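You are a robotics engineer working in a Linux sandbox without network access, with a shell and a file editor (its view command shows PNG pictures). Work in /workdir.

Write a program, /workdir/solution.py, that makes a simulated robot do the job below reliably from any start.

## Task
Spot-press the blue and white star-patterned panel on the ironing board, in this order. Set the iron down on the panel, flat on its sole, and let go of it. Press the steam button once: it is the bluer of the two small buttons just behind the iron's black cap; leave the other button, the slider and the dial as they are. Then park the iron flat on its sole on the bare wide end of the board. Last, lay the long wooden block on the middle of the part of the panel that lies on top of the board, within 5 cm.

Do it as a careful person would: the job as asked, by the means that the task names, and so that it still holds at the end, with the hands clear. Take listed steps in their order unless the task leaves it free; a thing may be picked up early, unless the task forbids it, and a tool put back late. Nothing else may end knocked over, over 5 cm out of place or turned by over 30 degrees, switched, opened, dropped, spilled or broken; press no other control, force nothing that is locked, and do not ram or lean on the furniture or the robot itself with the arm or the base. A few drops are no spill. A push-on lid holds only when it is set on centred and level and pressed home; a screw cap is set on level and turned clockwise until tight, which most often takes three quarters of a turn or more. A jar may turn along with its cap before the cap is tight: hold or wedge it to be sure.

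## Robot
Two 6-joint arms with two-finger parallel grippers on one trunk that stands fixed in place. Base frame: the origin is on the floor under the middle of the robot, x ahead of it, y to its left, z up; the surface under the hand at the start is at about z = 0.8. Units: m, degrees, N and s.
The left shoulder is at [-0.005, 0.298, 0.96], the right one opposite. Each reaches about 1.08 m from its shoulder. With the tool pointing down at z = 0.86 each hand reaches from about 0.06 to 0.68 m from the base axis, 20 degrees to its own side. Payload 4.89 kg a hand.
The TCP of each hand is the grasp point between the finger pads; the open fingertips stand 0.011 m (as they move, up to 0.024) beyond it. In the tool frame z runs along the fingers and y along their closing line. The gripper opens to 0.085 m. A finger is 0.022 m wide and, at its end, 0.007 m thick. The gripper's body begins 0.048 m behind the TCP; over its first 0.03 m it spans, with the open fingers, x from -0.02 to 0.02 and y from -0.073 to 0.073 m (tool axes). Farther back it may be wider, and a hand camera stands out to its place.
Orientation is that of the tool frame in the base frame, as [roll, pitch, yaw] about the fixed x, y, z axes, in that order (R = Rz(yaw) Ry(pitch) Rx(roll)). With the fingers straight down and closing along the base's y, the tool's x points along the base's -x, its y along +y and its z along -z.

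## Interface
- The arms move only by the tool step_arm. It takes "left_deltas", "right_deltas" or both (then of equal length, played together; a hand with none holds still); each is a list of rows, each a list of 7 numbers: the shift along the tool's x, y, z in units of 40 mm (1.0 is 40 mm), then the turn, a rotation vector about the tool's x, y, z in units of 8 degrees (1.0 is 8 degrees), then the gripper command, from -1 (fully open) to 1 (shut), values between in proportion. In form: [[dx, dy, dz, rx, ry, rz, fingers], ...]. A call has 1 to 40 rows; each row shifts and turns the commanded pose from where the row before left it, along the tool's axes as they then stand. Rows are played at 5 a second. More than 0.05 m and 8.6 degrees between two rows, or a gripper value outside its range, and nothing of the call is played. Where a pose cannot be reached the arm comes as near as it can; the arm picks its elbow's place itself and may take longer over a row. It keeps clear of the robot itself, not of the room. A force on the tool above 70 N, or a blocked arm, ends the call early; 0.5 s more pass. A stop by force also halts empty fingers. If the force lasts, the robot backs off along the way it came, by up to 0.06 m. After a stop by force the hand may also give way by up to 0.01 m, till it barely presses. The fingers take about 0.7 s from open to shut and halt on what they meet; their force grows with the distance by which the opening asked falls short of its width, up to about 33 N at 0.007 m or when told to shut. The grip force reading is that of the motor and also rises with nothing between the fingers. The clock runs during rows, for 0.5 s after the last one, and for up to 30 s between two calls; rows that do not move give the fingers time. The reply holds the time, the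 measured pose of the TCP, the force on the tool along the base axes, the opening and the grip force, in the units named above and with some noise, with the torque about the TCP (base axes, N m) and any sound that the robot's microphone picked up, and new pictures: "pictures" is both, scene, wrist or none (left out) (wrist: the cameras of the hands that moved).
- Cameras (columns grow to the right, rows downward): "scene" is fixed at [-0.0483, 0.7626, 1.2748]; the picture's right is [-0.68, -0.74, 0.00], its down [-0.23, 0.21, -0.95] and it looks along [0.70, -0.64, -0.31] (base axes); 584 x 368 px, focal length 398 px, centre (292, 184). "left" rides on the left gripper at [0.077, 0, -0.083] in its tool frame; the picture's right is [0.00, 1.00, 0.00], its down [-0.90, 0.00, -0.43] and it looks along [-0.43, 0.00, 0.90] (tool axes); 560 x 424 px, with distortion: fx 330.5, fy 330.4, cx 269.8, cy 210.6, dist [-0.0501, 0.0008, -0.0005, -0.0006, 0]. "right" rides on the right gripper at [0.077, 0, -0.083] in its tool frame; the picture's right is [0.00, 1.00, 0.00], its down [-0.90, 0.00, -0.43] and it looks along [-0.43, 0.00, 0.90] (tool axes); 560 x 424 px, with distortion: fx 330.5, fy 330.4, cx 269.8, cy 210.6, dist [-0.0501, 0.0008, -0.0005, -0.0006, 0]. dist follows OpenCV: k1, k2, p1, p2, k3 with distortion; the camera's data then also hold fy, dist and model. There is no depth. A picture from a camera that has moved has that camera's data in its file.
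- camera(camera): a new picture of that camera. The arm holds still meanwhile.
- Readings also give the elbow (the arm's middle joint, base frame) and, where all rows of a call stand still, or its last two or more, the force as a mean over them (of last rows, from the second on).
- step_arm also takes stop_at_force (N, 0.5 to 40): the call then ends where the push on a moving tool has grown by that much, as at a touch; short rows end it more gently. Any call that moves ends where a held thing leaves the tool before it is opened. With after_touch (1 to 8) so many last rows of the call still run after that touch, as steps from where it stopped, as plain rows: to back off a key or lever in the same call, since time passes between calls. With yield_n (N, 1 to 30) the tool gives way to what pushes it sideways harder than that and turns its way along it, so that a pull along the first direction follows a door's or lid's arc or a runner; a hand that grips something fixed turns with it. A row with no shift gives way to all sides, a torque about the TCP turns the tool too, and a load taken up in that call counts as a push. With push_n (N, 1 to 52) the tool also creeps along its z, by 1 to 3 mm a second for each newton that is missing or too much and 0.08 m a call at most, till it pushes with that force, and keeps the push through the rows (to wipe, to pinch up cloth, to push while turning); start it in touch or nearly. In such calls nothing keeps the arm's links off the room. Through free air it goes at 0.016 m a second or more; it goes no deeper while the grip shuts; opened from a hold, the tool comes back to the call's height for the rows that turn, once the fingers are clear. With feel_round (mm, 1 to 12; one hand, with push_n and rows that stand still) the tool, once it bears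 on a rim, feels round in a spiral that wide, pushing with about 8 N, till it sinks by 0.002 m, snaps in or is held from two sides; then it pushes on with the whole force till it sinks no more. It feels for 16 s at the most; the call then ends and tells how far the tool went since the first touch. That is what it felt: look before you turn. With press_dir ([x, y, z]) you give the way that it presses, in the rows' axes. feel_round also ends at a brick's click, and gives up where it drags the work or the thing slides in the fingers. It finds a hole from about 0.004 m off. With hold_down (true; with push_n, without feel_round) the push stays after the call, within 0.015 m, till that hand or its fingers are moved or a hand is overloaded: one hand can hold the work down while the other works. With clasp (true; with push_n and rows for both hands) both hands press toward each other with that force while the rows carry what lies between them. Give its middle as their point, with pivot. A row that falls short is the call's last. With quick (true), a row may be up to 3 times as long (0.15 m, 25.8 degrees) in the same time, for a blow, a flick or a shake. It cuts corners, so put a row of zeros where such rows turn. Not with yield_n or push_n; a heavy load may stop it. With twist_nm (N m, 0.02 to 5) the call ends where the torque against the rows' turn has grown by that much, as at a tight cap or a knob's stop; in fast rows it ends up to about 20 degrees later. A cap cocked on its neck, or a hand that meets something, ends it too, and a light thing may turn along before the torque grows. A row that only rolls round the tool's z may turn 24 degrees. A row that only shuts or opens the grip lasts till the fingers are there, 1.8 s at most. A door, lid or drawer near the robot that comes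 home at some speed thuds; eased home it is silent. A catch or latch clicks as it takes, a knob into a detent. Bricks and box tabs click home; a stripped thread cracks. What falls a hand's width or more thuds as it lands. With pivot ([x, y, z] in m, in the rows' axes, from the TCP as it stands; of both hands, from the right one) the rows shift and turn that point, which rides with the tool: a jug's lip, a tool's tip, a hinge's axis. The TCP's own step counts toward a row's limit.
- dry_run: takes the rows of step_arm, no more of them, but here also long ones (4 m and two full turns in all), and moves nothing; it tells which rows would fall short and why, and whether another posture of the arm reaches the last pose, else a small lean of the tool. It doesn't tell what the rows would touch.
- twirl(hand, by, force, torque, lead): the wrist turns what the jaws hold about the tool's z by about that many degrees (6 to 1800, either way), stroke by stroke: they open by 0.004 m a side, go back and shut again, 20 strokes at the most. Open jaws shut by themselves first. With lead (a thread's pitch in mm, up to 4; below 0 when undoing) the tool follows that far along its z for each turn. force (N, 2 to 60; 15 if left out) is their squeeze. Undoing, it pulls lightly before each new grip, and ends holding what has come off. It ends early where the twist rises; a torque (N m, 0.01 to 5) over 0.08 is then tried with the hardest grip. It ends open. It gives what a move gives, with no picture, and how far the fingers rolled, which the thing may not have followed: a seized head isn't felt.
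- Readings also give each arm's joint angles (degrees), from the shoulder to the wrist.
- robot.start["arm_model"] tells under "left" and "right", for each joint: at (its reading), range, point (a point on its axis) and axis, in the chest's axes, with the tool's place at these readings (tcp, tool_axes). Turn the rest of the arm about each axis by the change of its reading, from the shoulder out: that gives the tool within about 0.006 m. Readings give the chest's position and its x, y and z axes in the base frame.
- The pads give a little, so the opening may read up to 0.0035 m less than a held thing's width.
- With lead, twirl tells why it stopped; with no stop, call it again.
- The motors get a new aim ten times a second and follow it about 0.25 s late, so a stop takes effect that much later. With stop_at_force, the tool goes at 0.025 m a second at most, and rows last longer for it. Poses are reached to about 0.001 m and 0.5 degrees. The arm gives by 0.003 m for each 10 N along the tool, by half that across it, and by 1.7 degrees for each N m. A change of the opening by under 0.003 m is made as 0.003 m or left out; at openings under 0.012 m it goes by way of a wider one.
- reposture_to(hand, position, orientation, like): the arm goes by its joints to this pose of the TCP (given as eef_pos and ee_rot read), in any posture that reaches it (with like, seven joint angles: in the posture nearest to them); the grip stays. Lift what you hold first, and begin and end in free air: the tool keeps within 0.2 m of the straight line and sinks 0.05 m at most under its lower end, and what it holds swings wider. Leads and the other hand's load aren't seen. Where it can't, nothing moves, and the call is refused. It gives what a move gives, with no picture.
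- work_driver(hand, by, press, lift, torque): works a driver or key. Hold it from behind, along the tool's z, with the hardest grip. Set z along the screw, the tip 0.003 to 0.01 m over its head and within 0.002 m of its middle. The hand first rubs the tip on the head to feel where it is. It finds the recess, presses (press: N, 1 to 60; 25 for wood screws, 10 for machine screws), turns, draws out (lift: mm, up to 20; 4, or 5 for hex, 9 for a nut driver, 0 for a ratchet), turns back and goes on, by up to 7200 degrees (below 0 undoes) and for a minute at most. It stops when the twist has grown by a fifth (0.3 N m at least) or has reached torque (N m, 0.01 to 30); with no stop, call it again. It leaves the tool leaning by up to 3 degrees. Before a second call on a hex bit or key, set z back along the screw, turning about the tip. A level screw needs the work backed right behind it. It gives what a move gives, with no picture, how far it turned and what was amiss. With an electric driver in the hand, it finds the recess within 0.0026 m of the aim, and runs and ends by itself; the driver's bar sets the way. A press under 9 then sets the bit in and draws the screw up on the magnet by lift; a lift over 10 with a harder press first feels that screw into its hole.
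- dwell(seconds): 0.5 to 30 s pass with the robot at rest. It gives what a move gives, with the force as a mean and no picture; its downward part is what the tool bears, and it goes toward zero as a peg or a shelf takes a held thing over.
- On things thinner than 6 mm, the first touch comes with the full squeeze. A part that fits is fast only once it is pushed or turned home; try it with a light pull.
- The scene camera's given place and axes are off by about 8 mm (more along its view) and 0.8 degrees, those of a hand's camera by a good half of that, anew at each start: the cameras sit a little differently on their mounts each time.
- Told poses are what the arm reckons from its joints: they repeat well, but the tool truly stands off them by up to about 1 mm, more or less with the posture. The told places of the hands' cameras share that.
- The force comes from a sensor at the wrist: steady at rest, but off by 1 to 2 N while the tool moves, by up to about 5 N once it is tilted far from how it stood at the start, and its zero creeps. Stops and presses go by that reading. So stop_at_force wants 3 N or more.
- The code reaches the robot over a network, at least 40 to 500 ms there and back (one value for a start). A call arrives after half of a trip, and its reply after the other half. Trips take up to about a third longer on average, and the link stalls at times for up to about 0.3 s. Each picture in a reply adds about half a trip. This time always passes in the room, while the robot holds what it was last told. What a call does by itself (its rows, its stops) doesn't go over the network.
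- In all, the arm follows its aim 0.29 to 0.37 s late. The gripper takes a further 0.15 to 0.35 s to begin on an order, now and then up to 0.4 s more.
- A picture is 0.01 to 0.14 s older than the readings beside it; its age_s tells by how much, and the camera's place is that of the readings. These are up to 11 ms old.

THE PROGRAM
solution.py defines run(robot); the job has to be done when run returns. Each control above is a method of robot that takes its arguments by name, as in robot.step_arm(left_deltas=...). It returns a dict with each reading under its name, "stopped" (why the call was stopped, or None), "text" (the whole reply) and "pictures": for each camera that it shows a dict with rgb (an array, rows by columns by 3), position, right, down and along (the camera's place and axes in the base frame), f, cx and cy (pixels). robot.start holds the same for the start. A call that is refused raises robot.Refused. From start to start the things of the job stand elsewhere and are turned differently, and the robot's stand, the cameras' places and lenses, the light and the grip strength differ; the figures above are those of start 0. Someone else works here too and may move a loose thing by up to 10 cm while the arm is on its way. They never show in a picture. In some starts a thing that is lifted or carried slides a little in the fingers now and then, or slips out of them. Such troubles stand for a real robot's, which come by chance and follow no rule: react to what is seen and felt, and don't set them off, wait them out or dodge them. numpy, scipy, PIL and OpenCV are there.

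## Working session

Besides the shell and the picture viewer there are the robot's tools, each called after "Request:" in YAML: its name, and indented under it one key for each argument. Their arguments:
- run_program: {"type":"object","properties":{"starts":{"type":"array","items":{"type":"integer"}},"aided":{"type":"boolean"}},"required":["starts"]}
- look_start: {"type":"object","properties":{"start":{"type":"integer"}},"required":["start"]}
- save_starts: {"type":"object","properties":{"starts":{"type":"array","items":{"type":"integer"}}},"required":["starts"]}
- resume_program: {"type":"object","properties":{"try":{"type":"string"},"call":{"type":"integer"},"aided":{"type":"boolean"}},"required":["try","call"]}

Start 0 reads:
clock: 0.0
left_eef_pos: [0.3744, 0.1011, 1.2374]
left_ee_rot: [180.0, 0.0, 180.0]
left_force: [0.0, 0.0, 0.0]
left_ft_torque: [0.0, 0.0, 0.0]
left_opening: 0.0851
left_finger_force: 0.1
left_joint angles: [28.0, -7.1, 0.0, 82.6, 75.5, 90.0, 28.0]
left_elbow: [0.0111, 0.4382, 1.382]
right_eef_pos: [0.5143, -0.2219, 1.2138]
right_ee_rot: [180.0, 0.0, 180.0]
right_force: [0.0, 0.0, 0.0]
right_ft_torque: [0.0, 0.0, 0.0]
right_opening: 0.0851
right_finger_force: 0.0
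right_joint angles: [7.9, -1.1, 0.0, 80.7, 79.6, 90.0, 7.8]
right_elbow: [0.051, -0.4142, 1.3851]
chest position: [0.0002, -0.0002, 0.96]
chest axes: [[1.0, -0.0002, 0.0], [0.0002, 1.0, 0.0], [0.0, 0.0, 1.0]]
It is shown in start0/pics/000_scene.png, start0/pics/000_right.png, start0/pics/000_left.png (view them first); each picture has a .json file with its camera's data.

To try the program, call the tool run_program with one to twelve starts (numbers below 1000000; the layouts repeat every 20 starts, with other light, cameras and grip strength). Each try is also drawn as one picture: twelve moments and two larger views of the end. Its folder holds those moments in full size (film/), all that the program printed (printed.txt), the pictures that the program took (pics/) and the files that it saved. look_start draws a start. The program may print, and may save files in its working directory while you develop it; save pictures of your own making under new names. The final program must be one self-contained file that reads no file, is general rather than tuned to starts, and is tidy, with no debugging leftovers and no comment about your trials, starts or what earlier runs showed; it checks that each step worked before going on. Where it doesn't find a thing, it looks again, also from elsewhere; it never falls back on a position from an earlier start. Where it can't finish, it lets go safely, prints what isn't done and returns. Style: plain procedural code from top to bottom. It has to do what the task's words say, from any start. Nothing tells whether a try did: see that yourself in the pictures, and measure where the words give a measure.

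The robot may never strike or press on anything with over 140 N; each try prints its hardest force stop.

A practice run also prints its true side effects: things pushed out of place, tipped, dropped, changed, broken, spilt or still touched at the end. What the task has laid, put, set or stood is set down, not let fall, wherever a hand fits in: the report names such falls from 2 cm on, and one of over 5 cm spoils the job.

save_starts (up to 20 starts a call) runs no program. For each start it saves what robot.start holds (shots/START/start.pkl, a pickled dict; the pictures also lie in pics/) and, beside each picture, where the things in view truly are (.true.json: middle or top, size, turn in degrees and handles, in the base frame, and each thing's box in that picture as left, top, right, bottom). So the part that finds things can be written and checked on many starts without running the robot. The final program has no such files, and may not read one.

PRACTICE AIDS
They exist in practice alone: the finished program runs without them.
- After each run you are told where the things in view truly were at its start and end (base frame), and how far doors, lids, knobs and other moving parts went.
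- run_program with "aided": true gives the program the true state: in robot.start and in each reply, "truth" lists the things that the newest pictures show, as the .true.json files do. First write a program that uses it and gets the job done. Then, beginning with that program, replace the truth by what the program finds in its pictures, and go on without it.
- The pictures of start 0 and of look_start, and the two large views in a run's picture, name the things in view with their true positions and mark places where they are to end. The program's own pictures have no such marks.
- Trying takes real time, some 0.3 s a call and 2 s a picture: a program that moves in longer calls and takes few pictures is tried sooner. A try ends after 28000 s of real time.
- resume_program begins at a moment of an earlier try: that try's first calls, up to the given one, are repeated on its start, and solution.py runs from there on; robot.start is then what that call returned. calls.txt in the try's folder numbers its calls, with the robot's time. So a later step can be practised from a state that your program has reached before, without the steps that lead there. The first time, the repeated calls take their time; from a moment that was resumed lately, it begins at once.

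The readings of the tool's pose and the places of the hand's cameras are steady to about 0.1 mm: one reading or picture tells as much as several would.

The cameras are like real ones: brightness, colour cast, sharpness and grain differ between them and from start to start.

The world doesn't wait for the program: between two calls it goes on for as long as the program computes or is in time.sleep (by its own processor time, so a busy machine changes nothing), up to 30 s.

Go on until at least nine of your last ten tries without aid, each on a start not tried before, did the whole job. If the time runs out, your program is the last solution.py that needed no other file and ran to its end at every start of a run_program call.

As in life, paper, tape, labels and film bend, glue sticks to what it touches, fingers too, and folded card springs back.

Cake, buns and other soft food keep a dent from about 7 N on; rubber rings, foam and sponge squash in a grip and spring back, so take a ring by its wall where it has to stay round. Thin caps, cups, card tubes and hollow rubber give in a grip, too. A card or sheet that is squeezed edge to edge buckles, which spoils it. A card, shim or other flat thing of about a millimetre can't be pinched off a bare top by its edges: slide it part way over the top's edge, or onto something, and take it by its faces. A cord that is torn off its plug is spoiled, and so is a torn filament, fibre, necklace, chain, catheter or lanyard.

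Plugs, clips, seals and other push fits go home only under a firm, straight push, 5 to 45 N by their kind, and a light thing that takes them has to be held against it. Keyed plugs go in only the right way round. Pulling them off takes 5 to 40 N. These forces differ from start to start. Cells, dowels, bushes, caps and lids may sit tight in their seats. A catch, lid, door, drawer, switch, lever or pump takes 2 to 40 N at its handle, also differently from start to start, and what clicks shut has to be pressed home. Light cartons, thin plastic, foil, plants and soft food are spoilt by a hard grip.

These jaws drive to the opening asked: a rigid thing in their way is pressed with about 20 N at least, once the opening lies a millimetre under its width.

```bash
cd /workdir; ls -laR . | head -50; cat start0/pics/*.json; nproc; free -g; python3 -c "import numpy, scipy, cv2, PIL; print(numpy.__version__, scipy.__version__, cv2.__version__, PIL.__version__)"; python3 --version
```

```text
.:
total 16
drwxr-xr-x  4 agent agent 4096 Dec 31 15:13 .
drwxr-xr-x 22 root  root  4096 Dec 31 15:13 ..
drwxr-xr-x  2 agent agent 4096 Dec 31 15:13 pics
drwxr-xr-x  3 agent agent 4096 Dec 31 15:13 start0

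./pics:
total 8
drwxr-xr-x 2 agent agent 4096 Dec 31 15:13 .
drwxr-xr-x 4 agent agent 4096 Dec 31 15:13 ..

./start0:
total 12
drwxr-xr-x 3 agent agent 4096 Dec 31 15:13 .
drwxr-xr-x 4 agent agent 4096 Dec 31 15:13 ..
drwxr-xr-x 2 agent agent 4096 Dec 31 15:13 pics

./start0/pics:
total 1012
drwxr-xr-x 2 agent agent   4096 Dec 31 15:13 .
drwxr-xr-x 3 agent agent   4096 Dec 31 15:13 ..
-rw-r--r-- 1 agent agent    274 Jan  1  1970 000_left.json
-rw-r--r-- 1 agent agent 318229 Jan  1  1970 000_left.png
-rw-r--r-- 1 agent agent    276 Jan  1  1970 000_right.json
-rw-r--r-- 1 agent agent 361232 Jan  1  1970 000_right.png
-rw-r--r-- 1 agent agent    199 Jan  1  1970 000_scene.json
-rw-r--r-- 1 agent agent 330069 Jan  1  1970 000_scene.png
{"position": [0.2974, 0.1013, 1.32], "right": [0.0015, 1.0, 0.0004], "down": [0.9034, -0.0015, 0.4288], "along": [0.4288, -0.0003, -0.9034], "f": 330.5, "cx": 269.8, "cy": 210.6, "fy": 330.4, "dist": [-0.0501, 0.0008, -0.0005, -0.0006, 0], "model": "radial", "age_s": 0.036}{"position": [0.4368, -0.2224, 1.2971], "right": [0.0008, 1.0, 0.0013], "down": [0.9031, -0.0012, 0.4295], "along": [0.4295, 0.0009, -0.9031], "f": 330.5, "cx": 269.8, "cy": 210.6, "fy": 330.4, "dist": [-0.0501, 0.0008, -0.0005, -0.0006, 0], "model": "radial", "age_s": 0.055}{"position": [-0.0483, 0.7626, 1.2748], "right": [-0.6763, -0.7367, 0.0], "down": [-0.2299, 0.211, -0.9501], "along": [0.6999, -0.6425, -0.3121], "f": 397.6, "cx": 292.0, "cy": 184.0, "age_s": 0.112}2
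               total        used        free      shared  buff/cache   available
Mem:               3           0           3           0           0           3
Swap:              0           0           0
2.3.5 1.16.1 4.12.0 12.3.0
Python 3.13.15
```

View /workdir/start0/pics/000_scene.png

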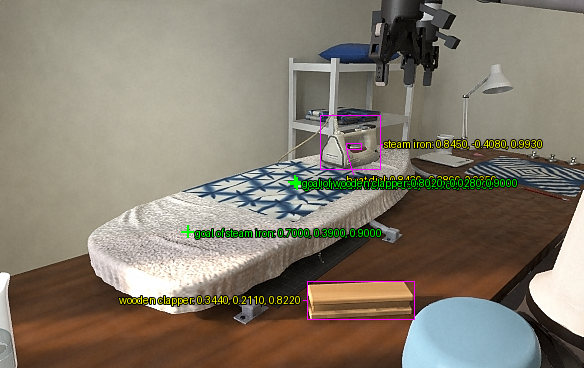

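View /workdir/start0/pics/000_right.png

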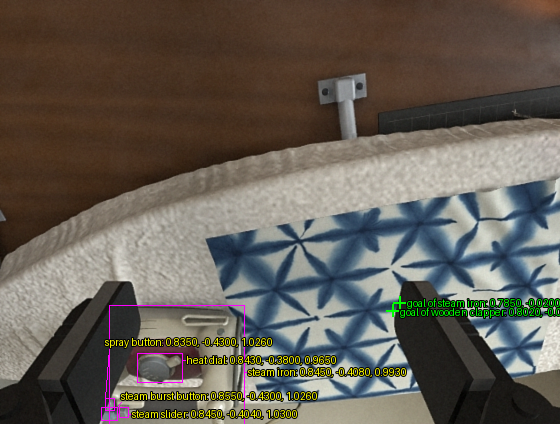

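View /workdir/start0/pics/000_left.png

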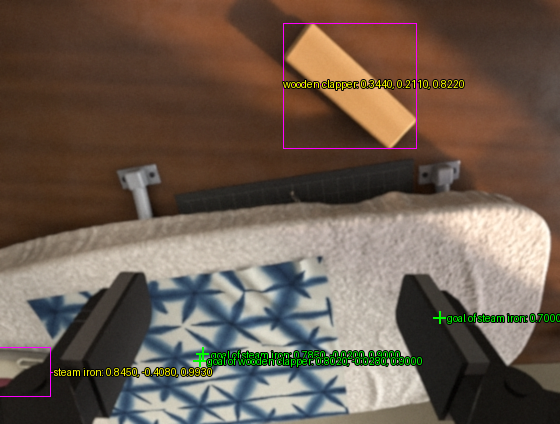

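Request:
save_starts:
  starts: [0,1,2,3,4,5,6,7,8,9,10,11,12,13,14,15,16,17,18,19]

```text
shots/0: start.pkl, pics/000_scene.true.json, pics/000_right.true.json, pics/000_left.true.json
shots/1: start.pkl, pics/000_scene.true.json, pics/000_right.true.json, pics/000_left.true.json
shots/2: start.pkl, pics/000_scene.true.json, pics/000_right.true.json, pics/000_left.true.json
shots/3: start.pkl, pics/000_scene.true.json, pics/000_right.true.json, pics/000_left.true.json
shots/4: start.pkl, pics/000_scene.true.json, pics/000_right.true.json, pics/000_left.true.json
shots/5: start.pkl, pics/000_scene.true.json, pics/000_right.true.json, pics/000_left.true.json
shots/6: start.pkl, pics/000_scene.true.json, pics/000_right.true.json, pics/000_left.true.json
shots/7: start.pkl, pics/000_scene.true.json, pics/000_right.true.json, pics/000_left.true.json
shots/8: start.pkl, pics/000_scene.true.json, pics/000_right.true.json, pics/000_left.true.json
shots/9: start.pkl, pics/000_scene.true.json, pics/000_right.true.json, pics/000_left.true.json
shots/10: start.pkl, pics/000_scene.true.json, pics/000_right.true.json, pics/000_left.true.json
shots/11: start.pkl, pics/000_scene.true.json, pics/000_right.true.json, pics/000_left.true.json
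shots/12: start.pkl, pics/000_scene.true.json, pics/000_right.true.json, pics/000_left.true.json
shots/13: start.pkl, pics/000_scene.true.json, pics/000_right.true.json, pics/000_left.true.json
shots/14: start.pkl, pics/000_scene.true.json, pics/000_right.true.json, pics/000_left.true.json
shots/15: start.pkl, pics/000_scene.true.json, pics/000_right.true.json, pics/000_left.true.json
shots/16: start.pkl, pics/000_scene.true.json, pics/000_right.true.json, pics/000_left.true.json
shots/17: start.pkl, pics/000_scene.true.json, pics/000_right.true.json, pics/000_left.true.json
shots/18: start.pkl, pics/000_scene.true.json, pics/000_right.true.json, pics/000_left.true.json
shots/19: start.pkl, pics/000_scene.true.json, pics/000_right.true.json, pics/000_left.true.json
```

```bash
cd /workdir; ls shots/0 shots/0/pics; cat shots/0/pics/*.true.json; python3 -c "
import pickle
d=pickle.load(open('shots/0/start.pkl','rb'))
for k,v in d.items():
    if k=='pictures':
        for c,p in v.items(): print(c,{a:(b.shape if a=='rgb' else b) for a,b in p.items()})
    else: print(k,':',v)
"
```

```text
shots/0:
pics
start.pkl

shots/0/pics:
000_left.json
000_left.png
000_left.true.json
000_right.json
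000_right.png
000_right.true.json
000_scene.json
000_scene.png
000_scene.true.json
{"time_s": 0.0, "things": [{"name": "steam iron", "centre": [0.845, -0.408, 0.993], "size": [0.291, 0.123, 0.187], "yaw": -90.0, "tilt": 0, "foot_top_z": [0.9, 1.087], "handles": [[0.845, -0.365, 1.011]], "box": [-27, 347, 50, 396]}, {"name": "ironing board", "top": [0.785, -0.02, 0.9], "size": [0.54, 0.4], "yaw": -81.0}, {"name": "steam burst button", "centre": [0.855, -0.43, 1.026], "handles": [[0.855, -0.43, 1.032]], "moves": "slides", "axis": [0.0, 0.0, -1.0], "now": -0.0, "shut_open": [0.0, 0.005]}, {"name": "ironing board wide end", "top": [0.7, 0.39, 0.9], "size": [0.25, 0.34], "yaw": -81.0}, {"name": "wooden clapper", "centre": [0.344, 0.211, 0.822], "size": [0.2, 0.056, 0.044], "yaw": -128.0, "tilt": 0, "foot_top_z": [0.8, 0.844], "box": [283, 23, 416, 148]}, {"name": "steam slider", "centre": [0.845, -0.404, 1.03], "handles": [[0.845, -0.404, 1.032]], "moves": "slides", "axis": [0.0, -1.0, 0.0], "now": 0.012, "shut_open": [0.0, 0.012]}, {"name": "spray button", "centre": [0.835, -0.43, 1.026], "handles": [[0.835, -0.43, 1.032]], "moves": "slides", "axis": [0.0, 0.0, -1.0], "now": -0.0, "shut_open": [0.0, 0.005]}, {"name": "heat dial", "centre": [0.843, -0.38, 0.965], "handles": [[0.828, -0.354, 0.965]], "moves": "turns", "axis": [0.0, 0.0, 1.0], "pivot": [0.845, -0.383, 0.96], "now": 0.0, "shut_open": [0.0, 120.0]}]}{"time_s": 0.0, "things": [{"name": "steam iron", "centre": [0.845, -0.408, 0.993], "size": [0.291, 0.123, 0.187], "yaw": -90.0, "tilt": 0, "foot_top_z": [0.9, 1.087], "handles": [[0.845, -0.365, 1.011]], "box": [109, 305, 244, 439]}, {"name": "ironing board", "top": [0.785, -0.02, 0.9], "size": [0.54, 0.4], "yaw": -81.0}, {"name": "steam burst button", "centre": [0.855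, -0.43, 1.026], "handles": [[0.855, -0.43, 1.032]], "moves": "slides", "axis": [0.0, 0.0, -1.0], "now": -0.0, "shut_open": [0.0, 0.005], "box": [101, 407, 117, 420]}, {"name": "ironing board wide end", "top": [0.7, 0.39, 0.9], "size": [0.25, 0.34], "yaw": -81.0}, {"name": "wooden clapper", "centre": [0.344, 0.211, 0.822], "size": [0.2, 0.056, 0.044], "yaw": -128.0, "tilt": 0, "foot_top_z": [0.8, 0.844]}, {"name": "steam slider", "centre": [0.845, -0.404, 1.03], "handles": [[0.845, -0.404, 1.032]], "moves": "slides", "axis": [0.0, -1.0, 0.0], "now": 0.012, "shut_open": [0.0, 0.012], "box": [119, 407, 128, 417]}, {"name": "spray button", "centre": [0.835, -0.43, 1.026], "handles": [[0.835, -0.43, 1.032]], "moves": "slides", "axis": [0.0, 0.0, -1.0], "now": -0.0, "shut_open": [0.0, 0.005], "box": [105, 398, 114, 410]}, {"name": "heat dial", "centre": [0.843, -0.38, 0.965], "handles": [[0.828, -0.354, 0.965]], "moves": "turns", "axis": [0.0, 0.0, 1.0], "pivot": [0.845, -0.383, 0.96], "now": 0.0, "shut_open": [0.0, 120.0], "box": [137, 353, 182, 382]}]}{"time_s": 0.0, "things": [{"name": "steam iron", "centre": [0.845, -0.408, 0.993], "size": [0.291, 0.123, 0.187], "yaw": -90.0, "tilt": 0, "foot_top_z": [0.9, 1.087], "handles": [[0.845, -0.365, 1.011]], "box": [320, 115, 380, 169]}, {"name": "ironing board", "top": [0.785, -0.02, 0.9], "size": [0.54, 0.4], "yaw": -81.0}, {"name": "steam burst button", "centre": [0.855, -0.43, 1.026], "handles": [[0.855, -0.43, 1.032]], "moves": "slides", "axis": [0.0, 0.0, -1.0], "now": -0.0, "shut_open": [0.0, 0.005]}, {"name": "ironing board wide end", "top": [0.7, 0.39, 0.9], "size": [0.25, 0.34], "yaw": -81.0}, {"name": "wooden clapper", "centre": [0.344, 0.211, 0.822], "size": [0.2, 0.056, 0.044], "yaw": -128.0, "tilt": 0, "foot_top_z":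 [0.8, 0.844], "box": [307, 281, 414, 319]}, {"name": "steam slider", "centre": [0.845, -0.404, 1.03], "handles": [[0.845, -0.404, 1.032]], "moves": "slides", "axis": [0.0, -1.0, 0.0], "now": 0.012, "shut_open": [0.0, 0.012]}, {"name": "spray button", "centre": [0.835, -0.43, 1.026], "handles": [[0.835, -0.43, 1.032]], "moves": "slides", "axis": [0.0, 0.0, -1.0], "now": -0.0, "shut_open": [0.0, 0.005]}, {"name": "heat dial", "centre": [0.843, -0.38, 0.965], "handles": [[0.828, -0.354, 0.965]], "moves": "turns", "axis": [0.0, 0.0, 1.0], "pivot": [0.845, -0.383, 0.96], "now": 0.0, "shut_open": [0.0, 120.0], "box": [346, 143, 361, 149]}]}stopped : None
text : clock: 0.0
left_eef_pos: [0.3744, 0.1011, 1.2374]
left_ee_rot: [180.0, 0.0, 180.0]
left_force: [0.0, 0.0, 0.0]
left_ft_torque: [0.0, 0.0, 0.0]
left_opening: 0.0851
left_finger_force: 0.1
left_joint angles: [28.0, -7.1, 0.0, 82.6, 75.5, 90.0, 28.0]
left_elbow: [0.0111, 0.4382, 1.382]
right_eef_pos: [0.5143, -0.2219, 1.2138]
right_ee_rot: [180.0, 0.0, 180.0]
right_force: [0.0, 0.0, 0.0]
right_ft_torque: [0.0, 0.0, 0.0]
right_opening: 0.0851
right_finger_force: 0.0
right_joint angles: [7.9, -1.1, 0.0, 80.7, 79.6, 90.0, 7.8]
right_elbow: [0.051, -0.4142, 1.3851]
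chest position: [0.0002, -0.0002, 0.96]
chest axes: [[1.0, -0.0002, 0.0], [0.0002, 1.0, 0.0], [0.0, 0.0, 1.0]]
clock : 0.0
left_eef_pos : [0.3744, 0.1011, 1.2374]
left_ee_rot : [180.0, 0.0, 180.0]
left_force : [0.0, 0.0, 0.0]
left_ft_torque : [0.0, 0.0, 0.0]
left_opening : 0.0851
left_finger_force : 0.1
left_joint angles : [28.0, -7.1, 0.0, 82.6, 75.5, 90.0, 28.0]
left_elbow : [0.0111, 0.4382, 1.382]
right_eef_pos : [0.5143, -0.2219, 1.2138]
right_ee_rot : [180.0, 0.0, 180.0]
right_force : [0.0, 0.0, 0.0]
right_ft_torque : [0.0, 0.0, 0.0]
right_opening : 0.0851
right_finger_force : 0.0
right_joint angles : [7.9, -1.1, 0.0, 80.7, 79.6, 90.0, 7.8]
right_elbow : [0.051, -0.4142, 1.3851]
chest position : [0.0002, -0.0002, 0.96]
chest axes : [[1.0, -0.0002, 0.0], [0.0002, 1.0, 0.0], [0.0, 0.0, 1.0]]
scene {'position': array([-0.0483,  0.7626,  1.2748]), 'right': array([-0.6763, -0.7367,  0.    ]), 'down': array([-0.2299,  0.211 , -0.9501]), 'along': array([ 0.6999, -0.6425, -0.3121]), 'f': 397.6, 'cx': 292.0, 'cy': 184.0, 'age_s': 0.112, 'rgb': (368, 584, 3)}
right {'position': array([ 0.4368, -0.2224,  1.2971]), 'right': array([8.0e-04, 1.0e+00, 1.3e-03]), 'down': array([ 0.9031, -0.0012,  0.4295]), 'along': array([ 4.295e-01,  9.000e-04, -9.031e-01]), 'f': 330.5, 'cx': 269.8, 'cy': 210.6, 'fy': 330.4, 'dist': array([-0.0501,  0.0008, -0.0005, -0.0006,  0.    ]), 'model': 'radial', 'age_s': 0.055, 'rgb': (424, 560, 3)}
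left {'position': array([0.2974, 0.1013, 1.32  ]), 'right': array([1.5e-03, 1.0e+00, 4.0e-04]), 'down': array([ 0.9034, -0.0015,  0.4288]), 'along': array([ 4.288e-01, -3.000e-04, -9.034e-01]), 'f': 330.5, 'cx': 269.8, 'cy': 210.6, 'fy': 330.4, 'dist': array([-0.0501,  0.0008, -0.0005, -0.0006,  0.    ]), 'model': 'radial', 'age_s': 0.036, 'rgb': (424, 560, 3)}
arm_model : {'left': {'at': [27.96, -7.07, 0.0, 82.61, 75.55, 89.98, 27.98], 'range': [[-170.0, 170.0], [-95.0, 112.0], [0.0, 0.0], [2.0, 164.0], [-66.0, 273.0], [-170.0, 170.0], [-175.0, 175.0]], 'point': [[0.06, 0.42, 0.0], [-0.0047, 0.2981, 0.0], [-0.0047, 0.2981, 0.0], [0.0105, 0.4383, 0.4218], [0.3458, 0.2604, 0.5197], [0.2862, 0.1482, 0.5197], [0.3746, 0.1012, 0.4197]], 'axis': [[0.0, 0.0, -1.0], [0.4689, 0.8832, 0.0], [0.0, 0.0, 0.0], [0.4689, 0.8832, 0.0], [-0.4689, -0.8832, 0.0], [0.8832, -0.4689, 0.0002], [0.0, 0.0004, 1.0]], 'slides': [False, False, False, False, False, False, False], 'tcp': [0.3746, 0.1012, 0.2776], 'tool_axes': [[-1.0, -0.0003, 0.0], [-0.0003, 1.0, -0.0004], [0.0, -0.0004, -1.0]]}, 'right': {'at': [7.87, -1.14, 0.0, 80.73, 79.65, 89.98, 7.82], 'range': [[-170.0, 170.0], [-95.0, 112.0], [0.0, 0.0], [2.0, 164.0], [-66.0, 273.0], [-170.0, 170.0], [-175.0, 175.0]], 'point': [[0.06, -0.42, 0.0], [0.0411, -0.2833, 0.0], [0.0411, -0.2833, 0.0], [0.0507, -0.4142, 0.4249], [0.4326, -0.3614, 0.4957], [0.4153, -0.2356, 0.4957], [0.5144, -0.2219, 0.3958]], 'axis': [[0.0, 0.0, 1.0], [-0.1369, 0.9906, 0.0], [0.0, 0.0, 0.0], [-0.1369, 0.9906, 0.0], [0.1369, -0.9906, 0.0], [-0.9906, -0.1369, -0.0008], [0.0008, 0.0005, -1.0]], 'slides': [False, False, False, False, False, False, False], 'tcp': [0.5145, -0.2218, 0.2537], 'tool_axes': [[-1.0, -0.0007, -0.0008], [-0.0007, 1.0, 0.0005], [0.0008, 0.0005, -1.0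]]}}
```

```bash
cd /workdir; mkdir -p dev; python3 -c "
import pickle, numpy as np
from PIL import Image, ImageDraw
for cam in ['scene','left','right']:
  for part in range(2):
    ims=[]
    for s in range(part*10,part*10+10):
        d=pickle.load(open(f'shots/{s}/start.pkl','rb'))
        im=Image.fromarray(d['pictures'][cam]['rgb']); ImageDraw.Draw(im).text((5,5),str(s),fill=(255,0,0))
        ims.append(im)
    w,h=ims[0].size
    M=Image.new('RGB',(w*3,h*4))
    for i,im in enumerate(ims): M.paste(im,((i%3)*w,(i//3)*h))
    M.save(f'dev/{cam}_{part}.png')
"
```

```text
(no output)
```

View /workdir/dev/scene_0.png

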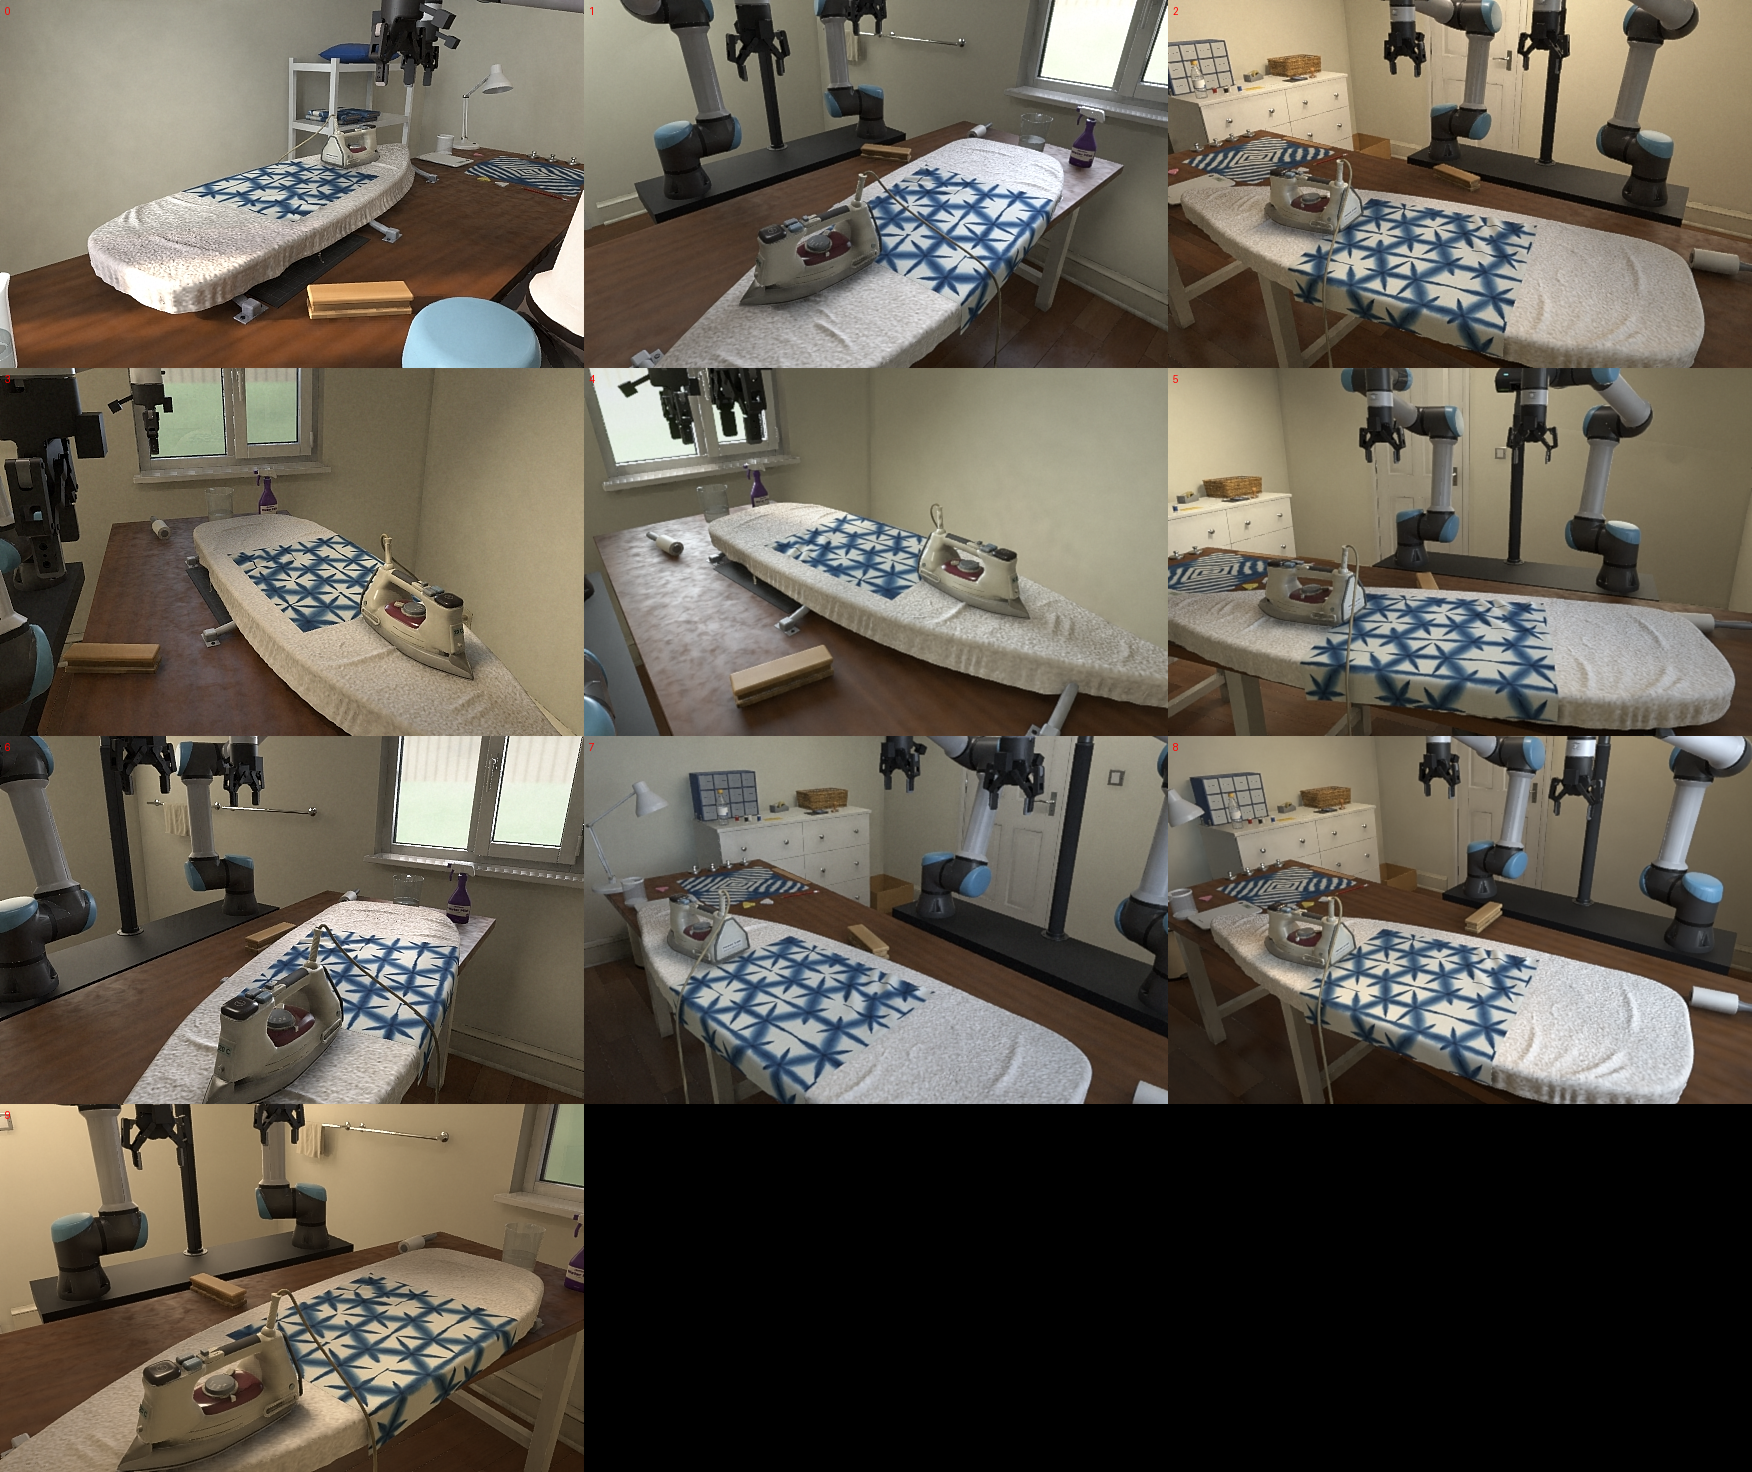

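View /workdir/dev/scene_1.png

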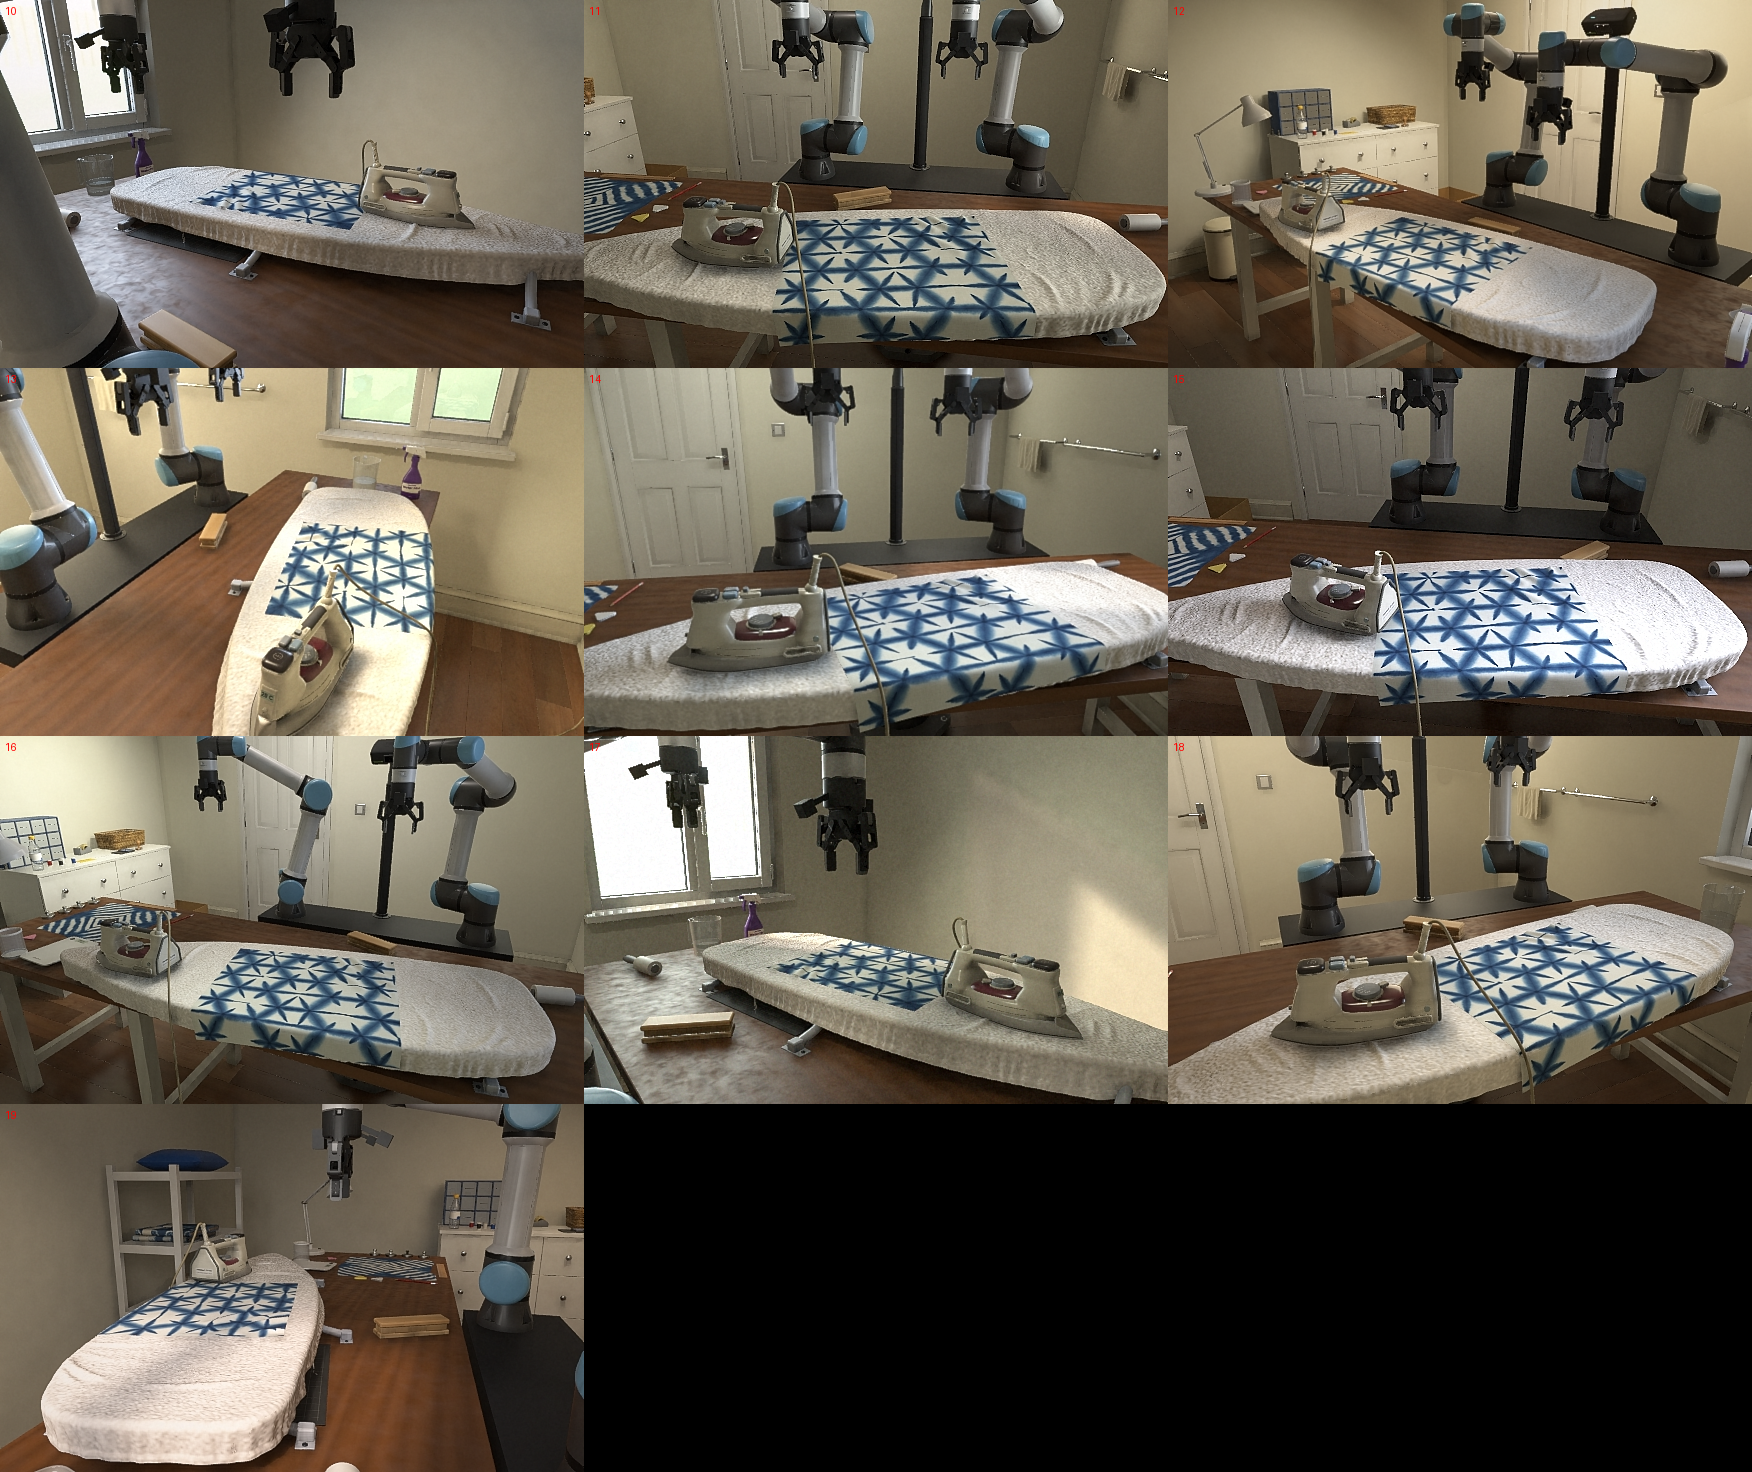

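```bash
cd /workdir; python3 -c "
import json,pickle,numpy as np
for s in range(20):
    T={}
    for c in ['scene','left','right']:
        for t in json.load(open(f'shots/{s}/pics/000_{c}.true.json'))['things']: T[t['name']]=t
    d=pickle.load(open(f'shots/{s}/start.pkl','rb'))
    i=T['steam iron'];b=T['ironing board'];w=T['ironing board wide end'];c=T['wooden clapper']
    print(s,'iron',i['centre'],i['yaw'],i['size'],'| board',b['top'],b['yaw'],b['size'],'| wide',w['top'],'| clap',c['centre'],c['yaw'],c['size'])
    print('    L',d['left_eef_pos'],d['left_ee_rot'],'R',d['right_eef_pos'],d['right_ee_rot'],'chest',d['chest position'],'sc',d['pictures']['scene']['position'],d['pictures']['scene']['along'],d['pictures']['scene']['f'], 'slider',T['steam slider']['now'],'dial',T['heat dial']['now'], 'btn',T['steam burst button']['handles'], len(T))
"
```

```text
0 iron [0.845, -0.408, 0.993] -90.0 [0.291, 0.123, 0.187] | board [0.785, -0.02, 0.9] -81.0 [0.54, 0.4] | wide [0.7, 0.39, 0.9] | clap [0.344, 0.211, 0.822] -128.0 [0.2, 0.056, 0.044]
    L [0.3744, 0.1011, 1.2374] [180.0, 0.0, 180.0] R [0.5143, -0.2219, 1.2138] [180.0, 0.0, 180.0] chest [0.0002, -0.0002, 0.96] sc [-0.0483  0.7626  1.2748] [ 0.6999 -0.6425 -0.3121] 397.6 slider 0.012 dial 0.0 btn [[0.855, -0.43, 1.032]] 8
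1 iron [0.821, -0.394, 0.994] -94.0 [0.291, 0.123, 0.187] | board [0.835, -0.02, 0.9] -81.0 [0.54, 0.4] | wide [0.75, 0.39, 0.9] | clap [0.322, 0.274, 0.822] 31.0 [0.2, 0.056, 0.044]
    L [0.3533, 0.1602, 1.2932] [180.0, 0.0, 179.9] R [0.485, -0.2809, 1.2344] [180.0, 0.0, 180.0] chest [-0.0001, -0.0001, 0.9602] sc [ 1.3541 -0.6809  1.4089] [-0.6731  0.5855 -0.4518] 371.3 slider 0.012 dial 0.0 btn [[0.83, -0.417, 1.032]] 9
2 iron [0.898, -0.324, 0.994] -80.0 [0.291, 0.123, 0.187] | board [0.835, 0.03, 0.9] -80.0 [0.54, 0.4] | wide [0.75, 0.44, 0.9] | clap [0.294, -0.218, 0.822] -103.0 [0.2, 0.056, 0.044]Traceback (most recent call last):
  File "<string>", line 10, in <module>
    print('    L',d['left_eef_pos'],d['left_ee_rot'],'R',d['right_eef_pos'],d['right_ee_rot'],'chest',d['chest position'],'sc',d['pictures']['scene']['position'],d['pictures']['scene']['along'],d['pictures']['scene']['f'], 'slider',T['steam slider']['now'],'dial',T['heat dial']['now'], 'btn',T['steam burst button']['handles'], len(T))
                                                                                                                                                                                                                                        ~^^^^^^^^^^^^^^^^
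KeyError: 'steam slider'
```

```bash
cd /workdir; python3 -c "
import json,pickle,numpy as np
for s in range(20):
    T={}
    for c in ['scene','left','right']:
        for t in json.load(open(f'shots/{s}/pics/000_{c}.true.json'))['things']: T[t['name']]=t
    d=pickle.load(open(f'shots/{s}/start.pkl','rb'))
    g=lambda n,k: T.get(n,{}).get(k)
    i='steam iron';b='ironing board';w='ironing board wide end';c='wooden clapper'
    print(s,'iron',g(i,'centre'),g(i,'yaw'),g(i,'handles'),'| board',g(b,'top'),g(b,'yaw'),g(b,'size'),'| wide',g(w,'top'),'| clap',g(c,'centre'),g(c,'yaw'),g(c,'size'))
    print('    L',d['left_eef_pos'],d['left_ee_rot'],'R',d['right_eef_pos'],d['right_ee_rot'],'slider',g('steam slider','now'),'dial',g('heat dial','now'), 'btn',g('steam burst button','handles'), set(T)-{i,b,w,c,'steam slider','heat dial','steam burst button','spray button'}, d['pictures']['left']['f'],d['pictures']['right']['f'],d['pictures']['left']['rgb'].shape)
"
```

```text
0 iron [0.845, -0.408, 0.993] -90.0 [[0.845, -0.365, 1.011]] | board [0.785, -0.02, 0.9] -81.0 [0.54, 0.4] | wide [0.7, 0.39, 0.9] | clap [0.344, 0.211, 0.822] -128.0 [0.2, 0.056, 0.044]
    L [0.3744, 0.1011, 1.2374] [180.0, 0.0, 180.0] R [0.5143, -0.2219, 1.2138] [180.0, 0.0, 180.0] slider 0.012 dial 0.0 btn [[0.855, -0.43, 1.032]] set() 330.5 330.5 (424, 560, 3)
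1 iron [0.821, -0.394, 0.994] -94.0 [[0.824, -0.352, 1.011]] | board [0.835, -0.02, 0.9] -81.0 [0.54, 0.4] | wide [0.75, 0.39, 0.9] | clap [0.322, 0.274, 0.822] 31.0 [0.2, 0.056, 0.044]
    L [0.3533, 0.1602, 1.2932] [180.0, 0.0, 179.9] R [0.485, -0.2809, 1.2344] [180.0, 0.0, 180.0] slider 0.012 dial 0.0 btn [[0.83, -0.417, 1.032]] {'iron filler cap'} 330.5 330.5 (424, 560, 3)
2 iron [0.898, -0.324, 0.994] -80.0 [[0.891, -0.282, 1.011]] | board [0.835, 0.03, 0.9] -80.0 [0.54, 0.4] | wide [0.75, 0.44, 0.9] | clap [0.294, -0.218, 0.822] -103.0 [0.2, 0.056, 0.044]
    L [0.3707, 0.1126, 1.2622] [-180.0, 0.0, 179.9] R [0.4772, -0.2935, 1.2299] [180.0, 0.0, -180.0] slider None dial None btn [[0.912, -0.344, 1.032]] set() 330.5 330.5 (424, 560, 3)
3 iron [0.937, -0.355, 0.993] -79.0 [[0.929, -0.313, 1.011]] | board [0.835, 0.03, 0.9] -81.0 [0.54, 0.4] | wide [0.75, 0.44, 0.9] | clap [0.316, -0.126, 0.822] 163.0 [0.2, 0.056, 0.044]
    L [0.4461, 0.1601, 1.2381] [-179.8, 0.1, 180.0] R [0.3632, -0.6437, 1.2731] [179.9, -0.1, -180.0] slider None dial None btn [[0.951, -0.375, 1.032]] set() 330.5 330.5 (424, 560, 3)
4 iron [0.845, -0.408, 0.993] -90.0 [[0.845, -0.365, 1.011]] | board [0.785, -0.02, 0.9] -81.0 [0.54, 0.4] | wide [0.7, 0.39, 0.9] | clap [0.394, -0.285, 0.822] -11.0 [0.2, 0.056, 0.044]
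    L [0.3798, 0.0809, 1.254] [180.0, 0.0, 179.9] R [0.3748, -0.2908, 1.3007] [-180.0, 0.1, -180.0] slider None dial None btn [[0.855, -0.43, 1.032]] set() 330.5 330.5 (424, 560, 3)
5 iron [0.833, -0.328, 0.994] -87.0 [[0.831, -0.285, 1.011]] | board [0.785, 0.03, 0.9] -81.0 [0.54, 0.4] | wide [0.7, 0.44, 0.9] | clap [0.377, -0.2, 0.822] -148.0 [0.2, 0.056, 0.044]
    L [0.3629, 0.1372, 1.2608] [180.0, 0.0, -180.0] R [0.4785, -0.2914, 1.2587] [180.0, 0.0, 180.0] slider 0.012 dial None btn [[0.844, -0.35, 1.032]] {'iron filler cap'} 330.5 330.5 (424, 560, 3)
6 iron [0.845, -0.408, 0.993] -90.0 [[0.845, -0.365, 1.011]] | board [0.785, -0.02, 0.9] -80.0 [0.54, 0.4] | wide [0.7, 0.39, 0.9] | clap [0.387, 0.201, 0.822] -93.0 [0.2, 0.056, 0.044]
    L [0.3747, 0.1012, 1.2548] [-180.0, -0.1, -179.9] R [0.4043, -0.2483, 1.2985] [180.0, 0.0, -180.0] slider None dial None btn [[0.855, -0.43, 1.032]] set() 330.5 330.5 (424, 560, 3)
7 iron [0.943, -0.449, 0.993] -75.0 [[0.932, -0.408, 1.011]] | board [0.835, -0.07, 0.9] -80.0 [0.54, 0.4] | wide [0.75, 0.34, 0.9] | clap [0.47, -0.318, 0.822] -103.0 [0.2, 0.056, 0.044]
    L [0.376, 0.0965, 1.2817] [180.0, 0.0, -180.0] R [0.3864, -0.276, 1.2948] [-180.0, 0.0, -180.0] slider None dial None btn [[0.959, -0.468, 1.032]] set() 330.5 330.5 (424, 560, 3)
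8 iron [0.95, -0.439, 0.993] -79.0 [[0.942, -0.397, 1.011]] | board [0.835, -0.07, 0.9] -80.0 [0.54, 0.4] | wide [0.75, 0.34, 0.9] | clap [0.319, -0.236, 0.822] -175.0 [0.2, 0.056, 0.044]
    L [0.3785, 0.0851, 1.2463] [180.0, 0.0, 179.9] R [0.4541, -0.3288, 1.2753] [180.0, 0.0, -180.0] slider None dial None btn [[0.964, -0.459, 1.032]] set() 330.5 330.5 (424, 560, 3)
9 iron [0.964, -0.402, 0.993] -82.0 [[0.959, -0.36, 1.011]] | board [0.835, 0.03, 0.9] -81.0 [0.54, 0.4] | wide [0.75, 0.44, 0.9] | clap [0.327, -0.1, 0.822] 14.0 [0.2, 0.056, 0.044]
    L [0.3772, 0.0912, 1.2363] [180.0, 0.0, -180.0] R [0.4862, -0.2791, 1.2248] [180.0, 0.0, 180.0] slider None dial None btn [[0.977, -0.423, 1.032]] set() 330.5 330.5 (424, 560, 3)
10 iron [0.895, -0.358, 0.993] -90.0 [[0.895, -0.315, 1.011]] | board [0.835, 0.03, 0.9] -80.0 [0.54, 0.4] | wide [0.75, 0.44, 0.9] | clap [0.273, -0.182, 0.822] 90.0 [0.2, 0.056, 0.044]
    L [0.4413, 0.1738, 1.2391] [180.0, 0.0, -180.0] R [0.4676, -0.3091, 1.2485] [-180.0, 0.0, -180.0] slider None dial None btn [[0.905, -0.38, 1.032]] set() 330.5 330.5 (424, 560, 3)
11 iron [0.845, -0.408, 0.993] -90.0 [[0.845, -0.365, 1.011]] | board [0.785, -0.02, 0.9] -80.0 [0.54, 0.4] | wide [0.7, 0.39, 0.9] | clap [0.325, -0.181, 0.822] -60.0 [0.2, 0.056, 0.044]
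    L [0.3691, 0.1191, 1.2547] [180.0, 0.0, 180.0] R [0.4444, -0.3413, 1.2582] [180.0, 0.1, 180.0] slider None dial None btn [[0.855, -0.43, 1.032]] set() 330.5 330.5 (424, 560, 3)
12 iron [0.929, -0.488, 0.993] -82.0 [[0.924, -0.446, 1.011]] | board [0.785, -0.02, 0.9] -81.0 [0.54, 0.4] | wide [0.7, 0.39, 0.9] | clap [0.377, -0.156, 0.822] 98.0 [0.2, 0.056, 0.044]
    L [0.457, 0.1273, 1.1928] [180.0, 0.0, 180.0] R [0.4174, -0.2254, 1.2886] [-180.0, 0.0, -180.0] slider None dial None btn [[0.942, -0.509, 1.032]] {'cutting mat'} 330.5 330.5 (424, 560, 3)
13 iron [0.817, -0.48, 0.993] -96.0 [[0.822, -0.438, 1.011]] | board [0.785, -0.02, 0.9] -81.0 [0.54, 0.4] | wide [0.7, 0.39, 0.9] | clap [0.247, 0.14, 0.822] -70.0 [0.2, 0.056, 0.044]
    L [0.3804, 0.075, 1.2965] [180.0, -0.1, 180.0] R [0.3914, -0.2669, 1.2866] [179.9, 0.1, -180.0] slider None dial None btn [[0.825, -0.503, 1.032]] set() 330.5 330.5 (424, 560, 3)
14 iron [0.89, -0.463, 0.993] -86.0 [[0.887, -0.42, 1.011]] | board [0.785, -0.07, 0.9] -81.0 [0.54, 0.4] | wide [0.7, 0.34, 0.9] | clap [0.341, -0.176, 0.822] 46.0 [0.2, 0.056, 0.044]
    L [0.3798, 0.0795, 1.2698] [-180.0, 0.0, 180.0] R [0.382, -0.2812, 1.301] [-180.0, 0.0, -180.0] slider None dial None btn [[0.902, -0.485, 1.032]] set() 330.5 330.5 (424, 560, 3)
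15 iron [0.845, -0.424, 0.994] -103.0 [[0.855, -0.383, 1.011]] | board [0.785, -0.07, 0.9] -81.0 [0.54, 0.4] | wide [0.7, 0.34, 0.9] | clap [0.353, 0.235, 0.822] 134.0 [0.2, 0.056, 0.044]
    L [0.441, 0.1734, 1.2332] [-180.0, 0.0, 179.9] R [0.4848, -0.28, 1.2533] [179.9, 0.0, -180.0] slider 0.012 dial None btn [[0.85, -0.449, 1.032]] set() 330.5 330.5 (424, 560, 3)
16 iron [0.951, -0.549, 0.993] -88.0 [[0.949, -0.506, 1.011]] | board [0.835, -0.02, 0.9] -81.0 [0.54, 0.4] | wide [0.75, 0.39, 0.9] | clap [0.328, 0.044, 0.822] -113.0 [0.2, 0.056, 0.044]
    L [0.3703, 0.1166, 1.2675] [-179.9, 0.0, 180.0] R [0.3184, -0.6715, 1.3109] [-180.0, 0.0, 179.9] slider None dial None btn [[0.961, -0.571, 1.032]] set() 330.5 330.5 (424, 560, 3)
17 iron [0.804, -0.406, 0.993] -89.0 [[0.804, -0.363, 1.011]] | board [0.785, 0.03, 0.9] -81.0 [0.54, 0.4] | wide [0.7, 0.44, 0.9] | clap [0.333, 0.159, 0.822] 147.0 [0.2, 0.056, 0.044]
    L [0.3594, 0.1457, 1.2961] [179.9, 0.1, 179.9] R [0.5139, -0.2236, 1.2147] [-180.0, 0.0, -180.0] slider 0.012 dial 0.0 btn [[0.814, -0.428, 1.032]] {'iron filler cap'} 330.5 330.5 (424, 560, 3)
18 iron [0.839, -0.458, 0.993] -99.0 [[0.846, -0.416, 1.011]] | board [0.785, -0.02, 0.9] -80.0 [0.54, 0.4] | wide [0.7, 0.39, 0.9] | clap [0.27, -0.093, 0.822] -134.0 [0.2, 0.056, 0.044]
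    L [0.3682, 0.123, 1.2767] [-180.0, 0.0, 180.0] R [0.4594, -0.3213, 1.228] [-180.0, 0.0, -180.0] slider 0.012 dial None btn [[0.845, -0.482, 1.032]] set() 330.5 330.5 (424, 560, 3)
19 iron [0.921, -0.409, 0.994] -98.0 [[0.926, -0.367, 1.011]] | board [0.785, -0.07, 0.9] -81.0 [0.54, 0.4] | wide [0.7, 0.34, 0.9] | clap [0.321, -0.261, 0.822] 26.0 [0.2, 0.056, 0.044]
    L [0.4664, 0.0876, 1.1928] [180.0, 0.0, 180.0] R [0.5431, -0.3977, 1.222] [-180.0, 0.1, -180.0] slider 0.012 dial None btn [[0.927, -0.433, 1.032]] {'cutting mat', 'iron filler cap'} 330.5 330.5 (424, 560, 3)
```

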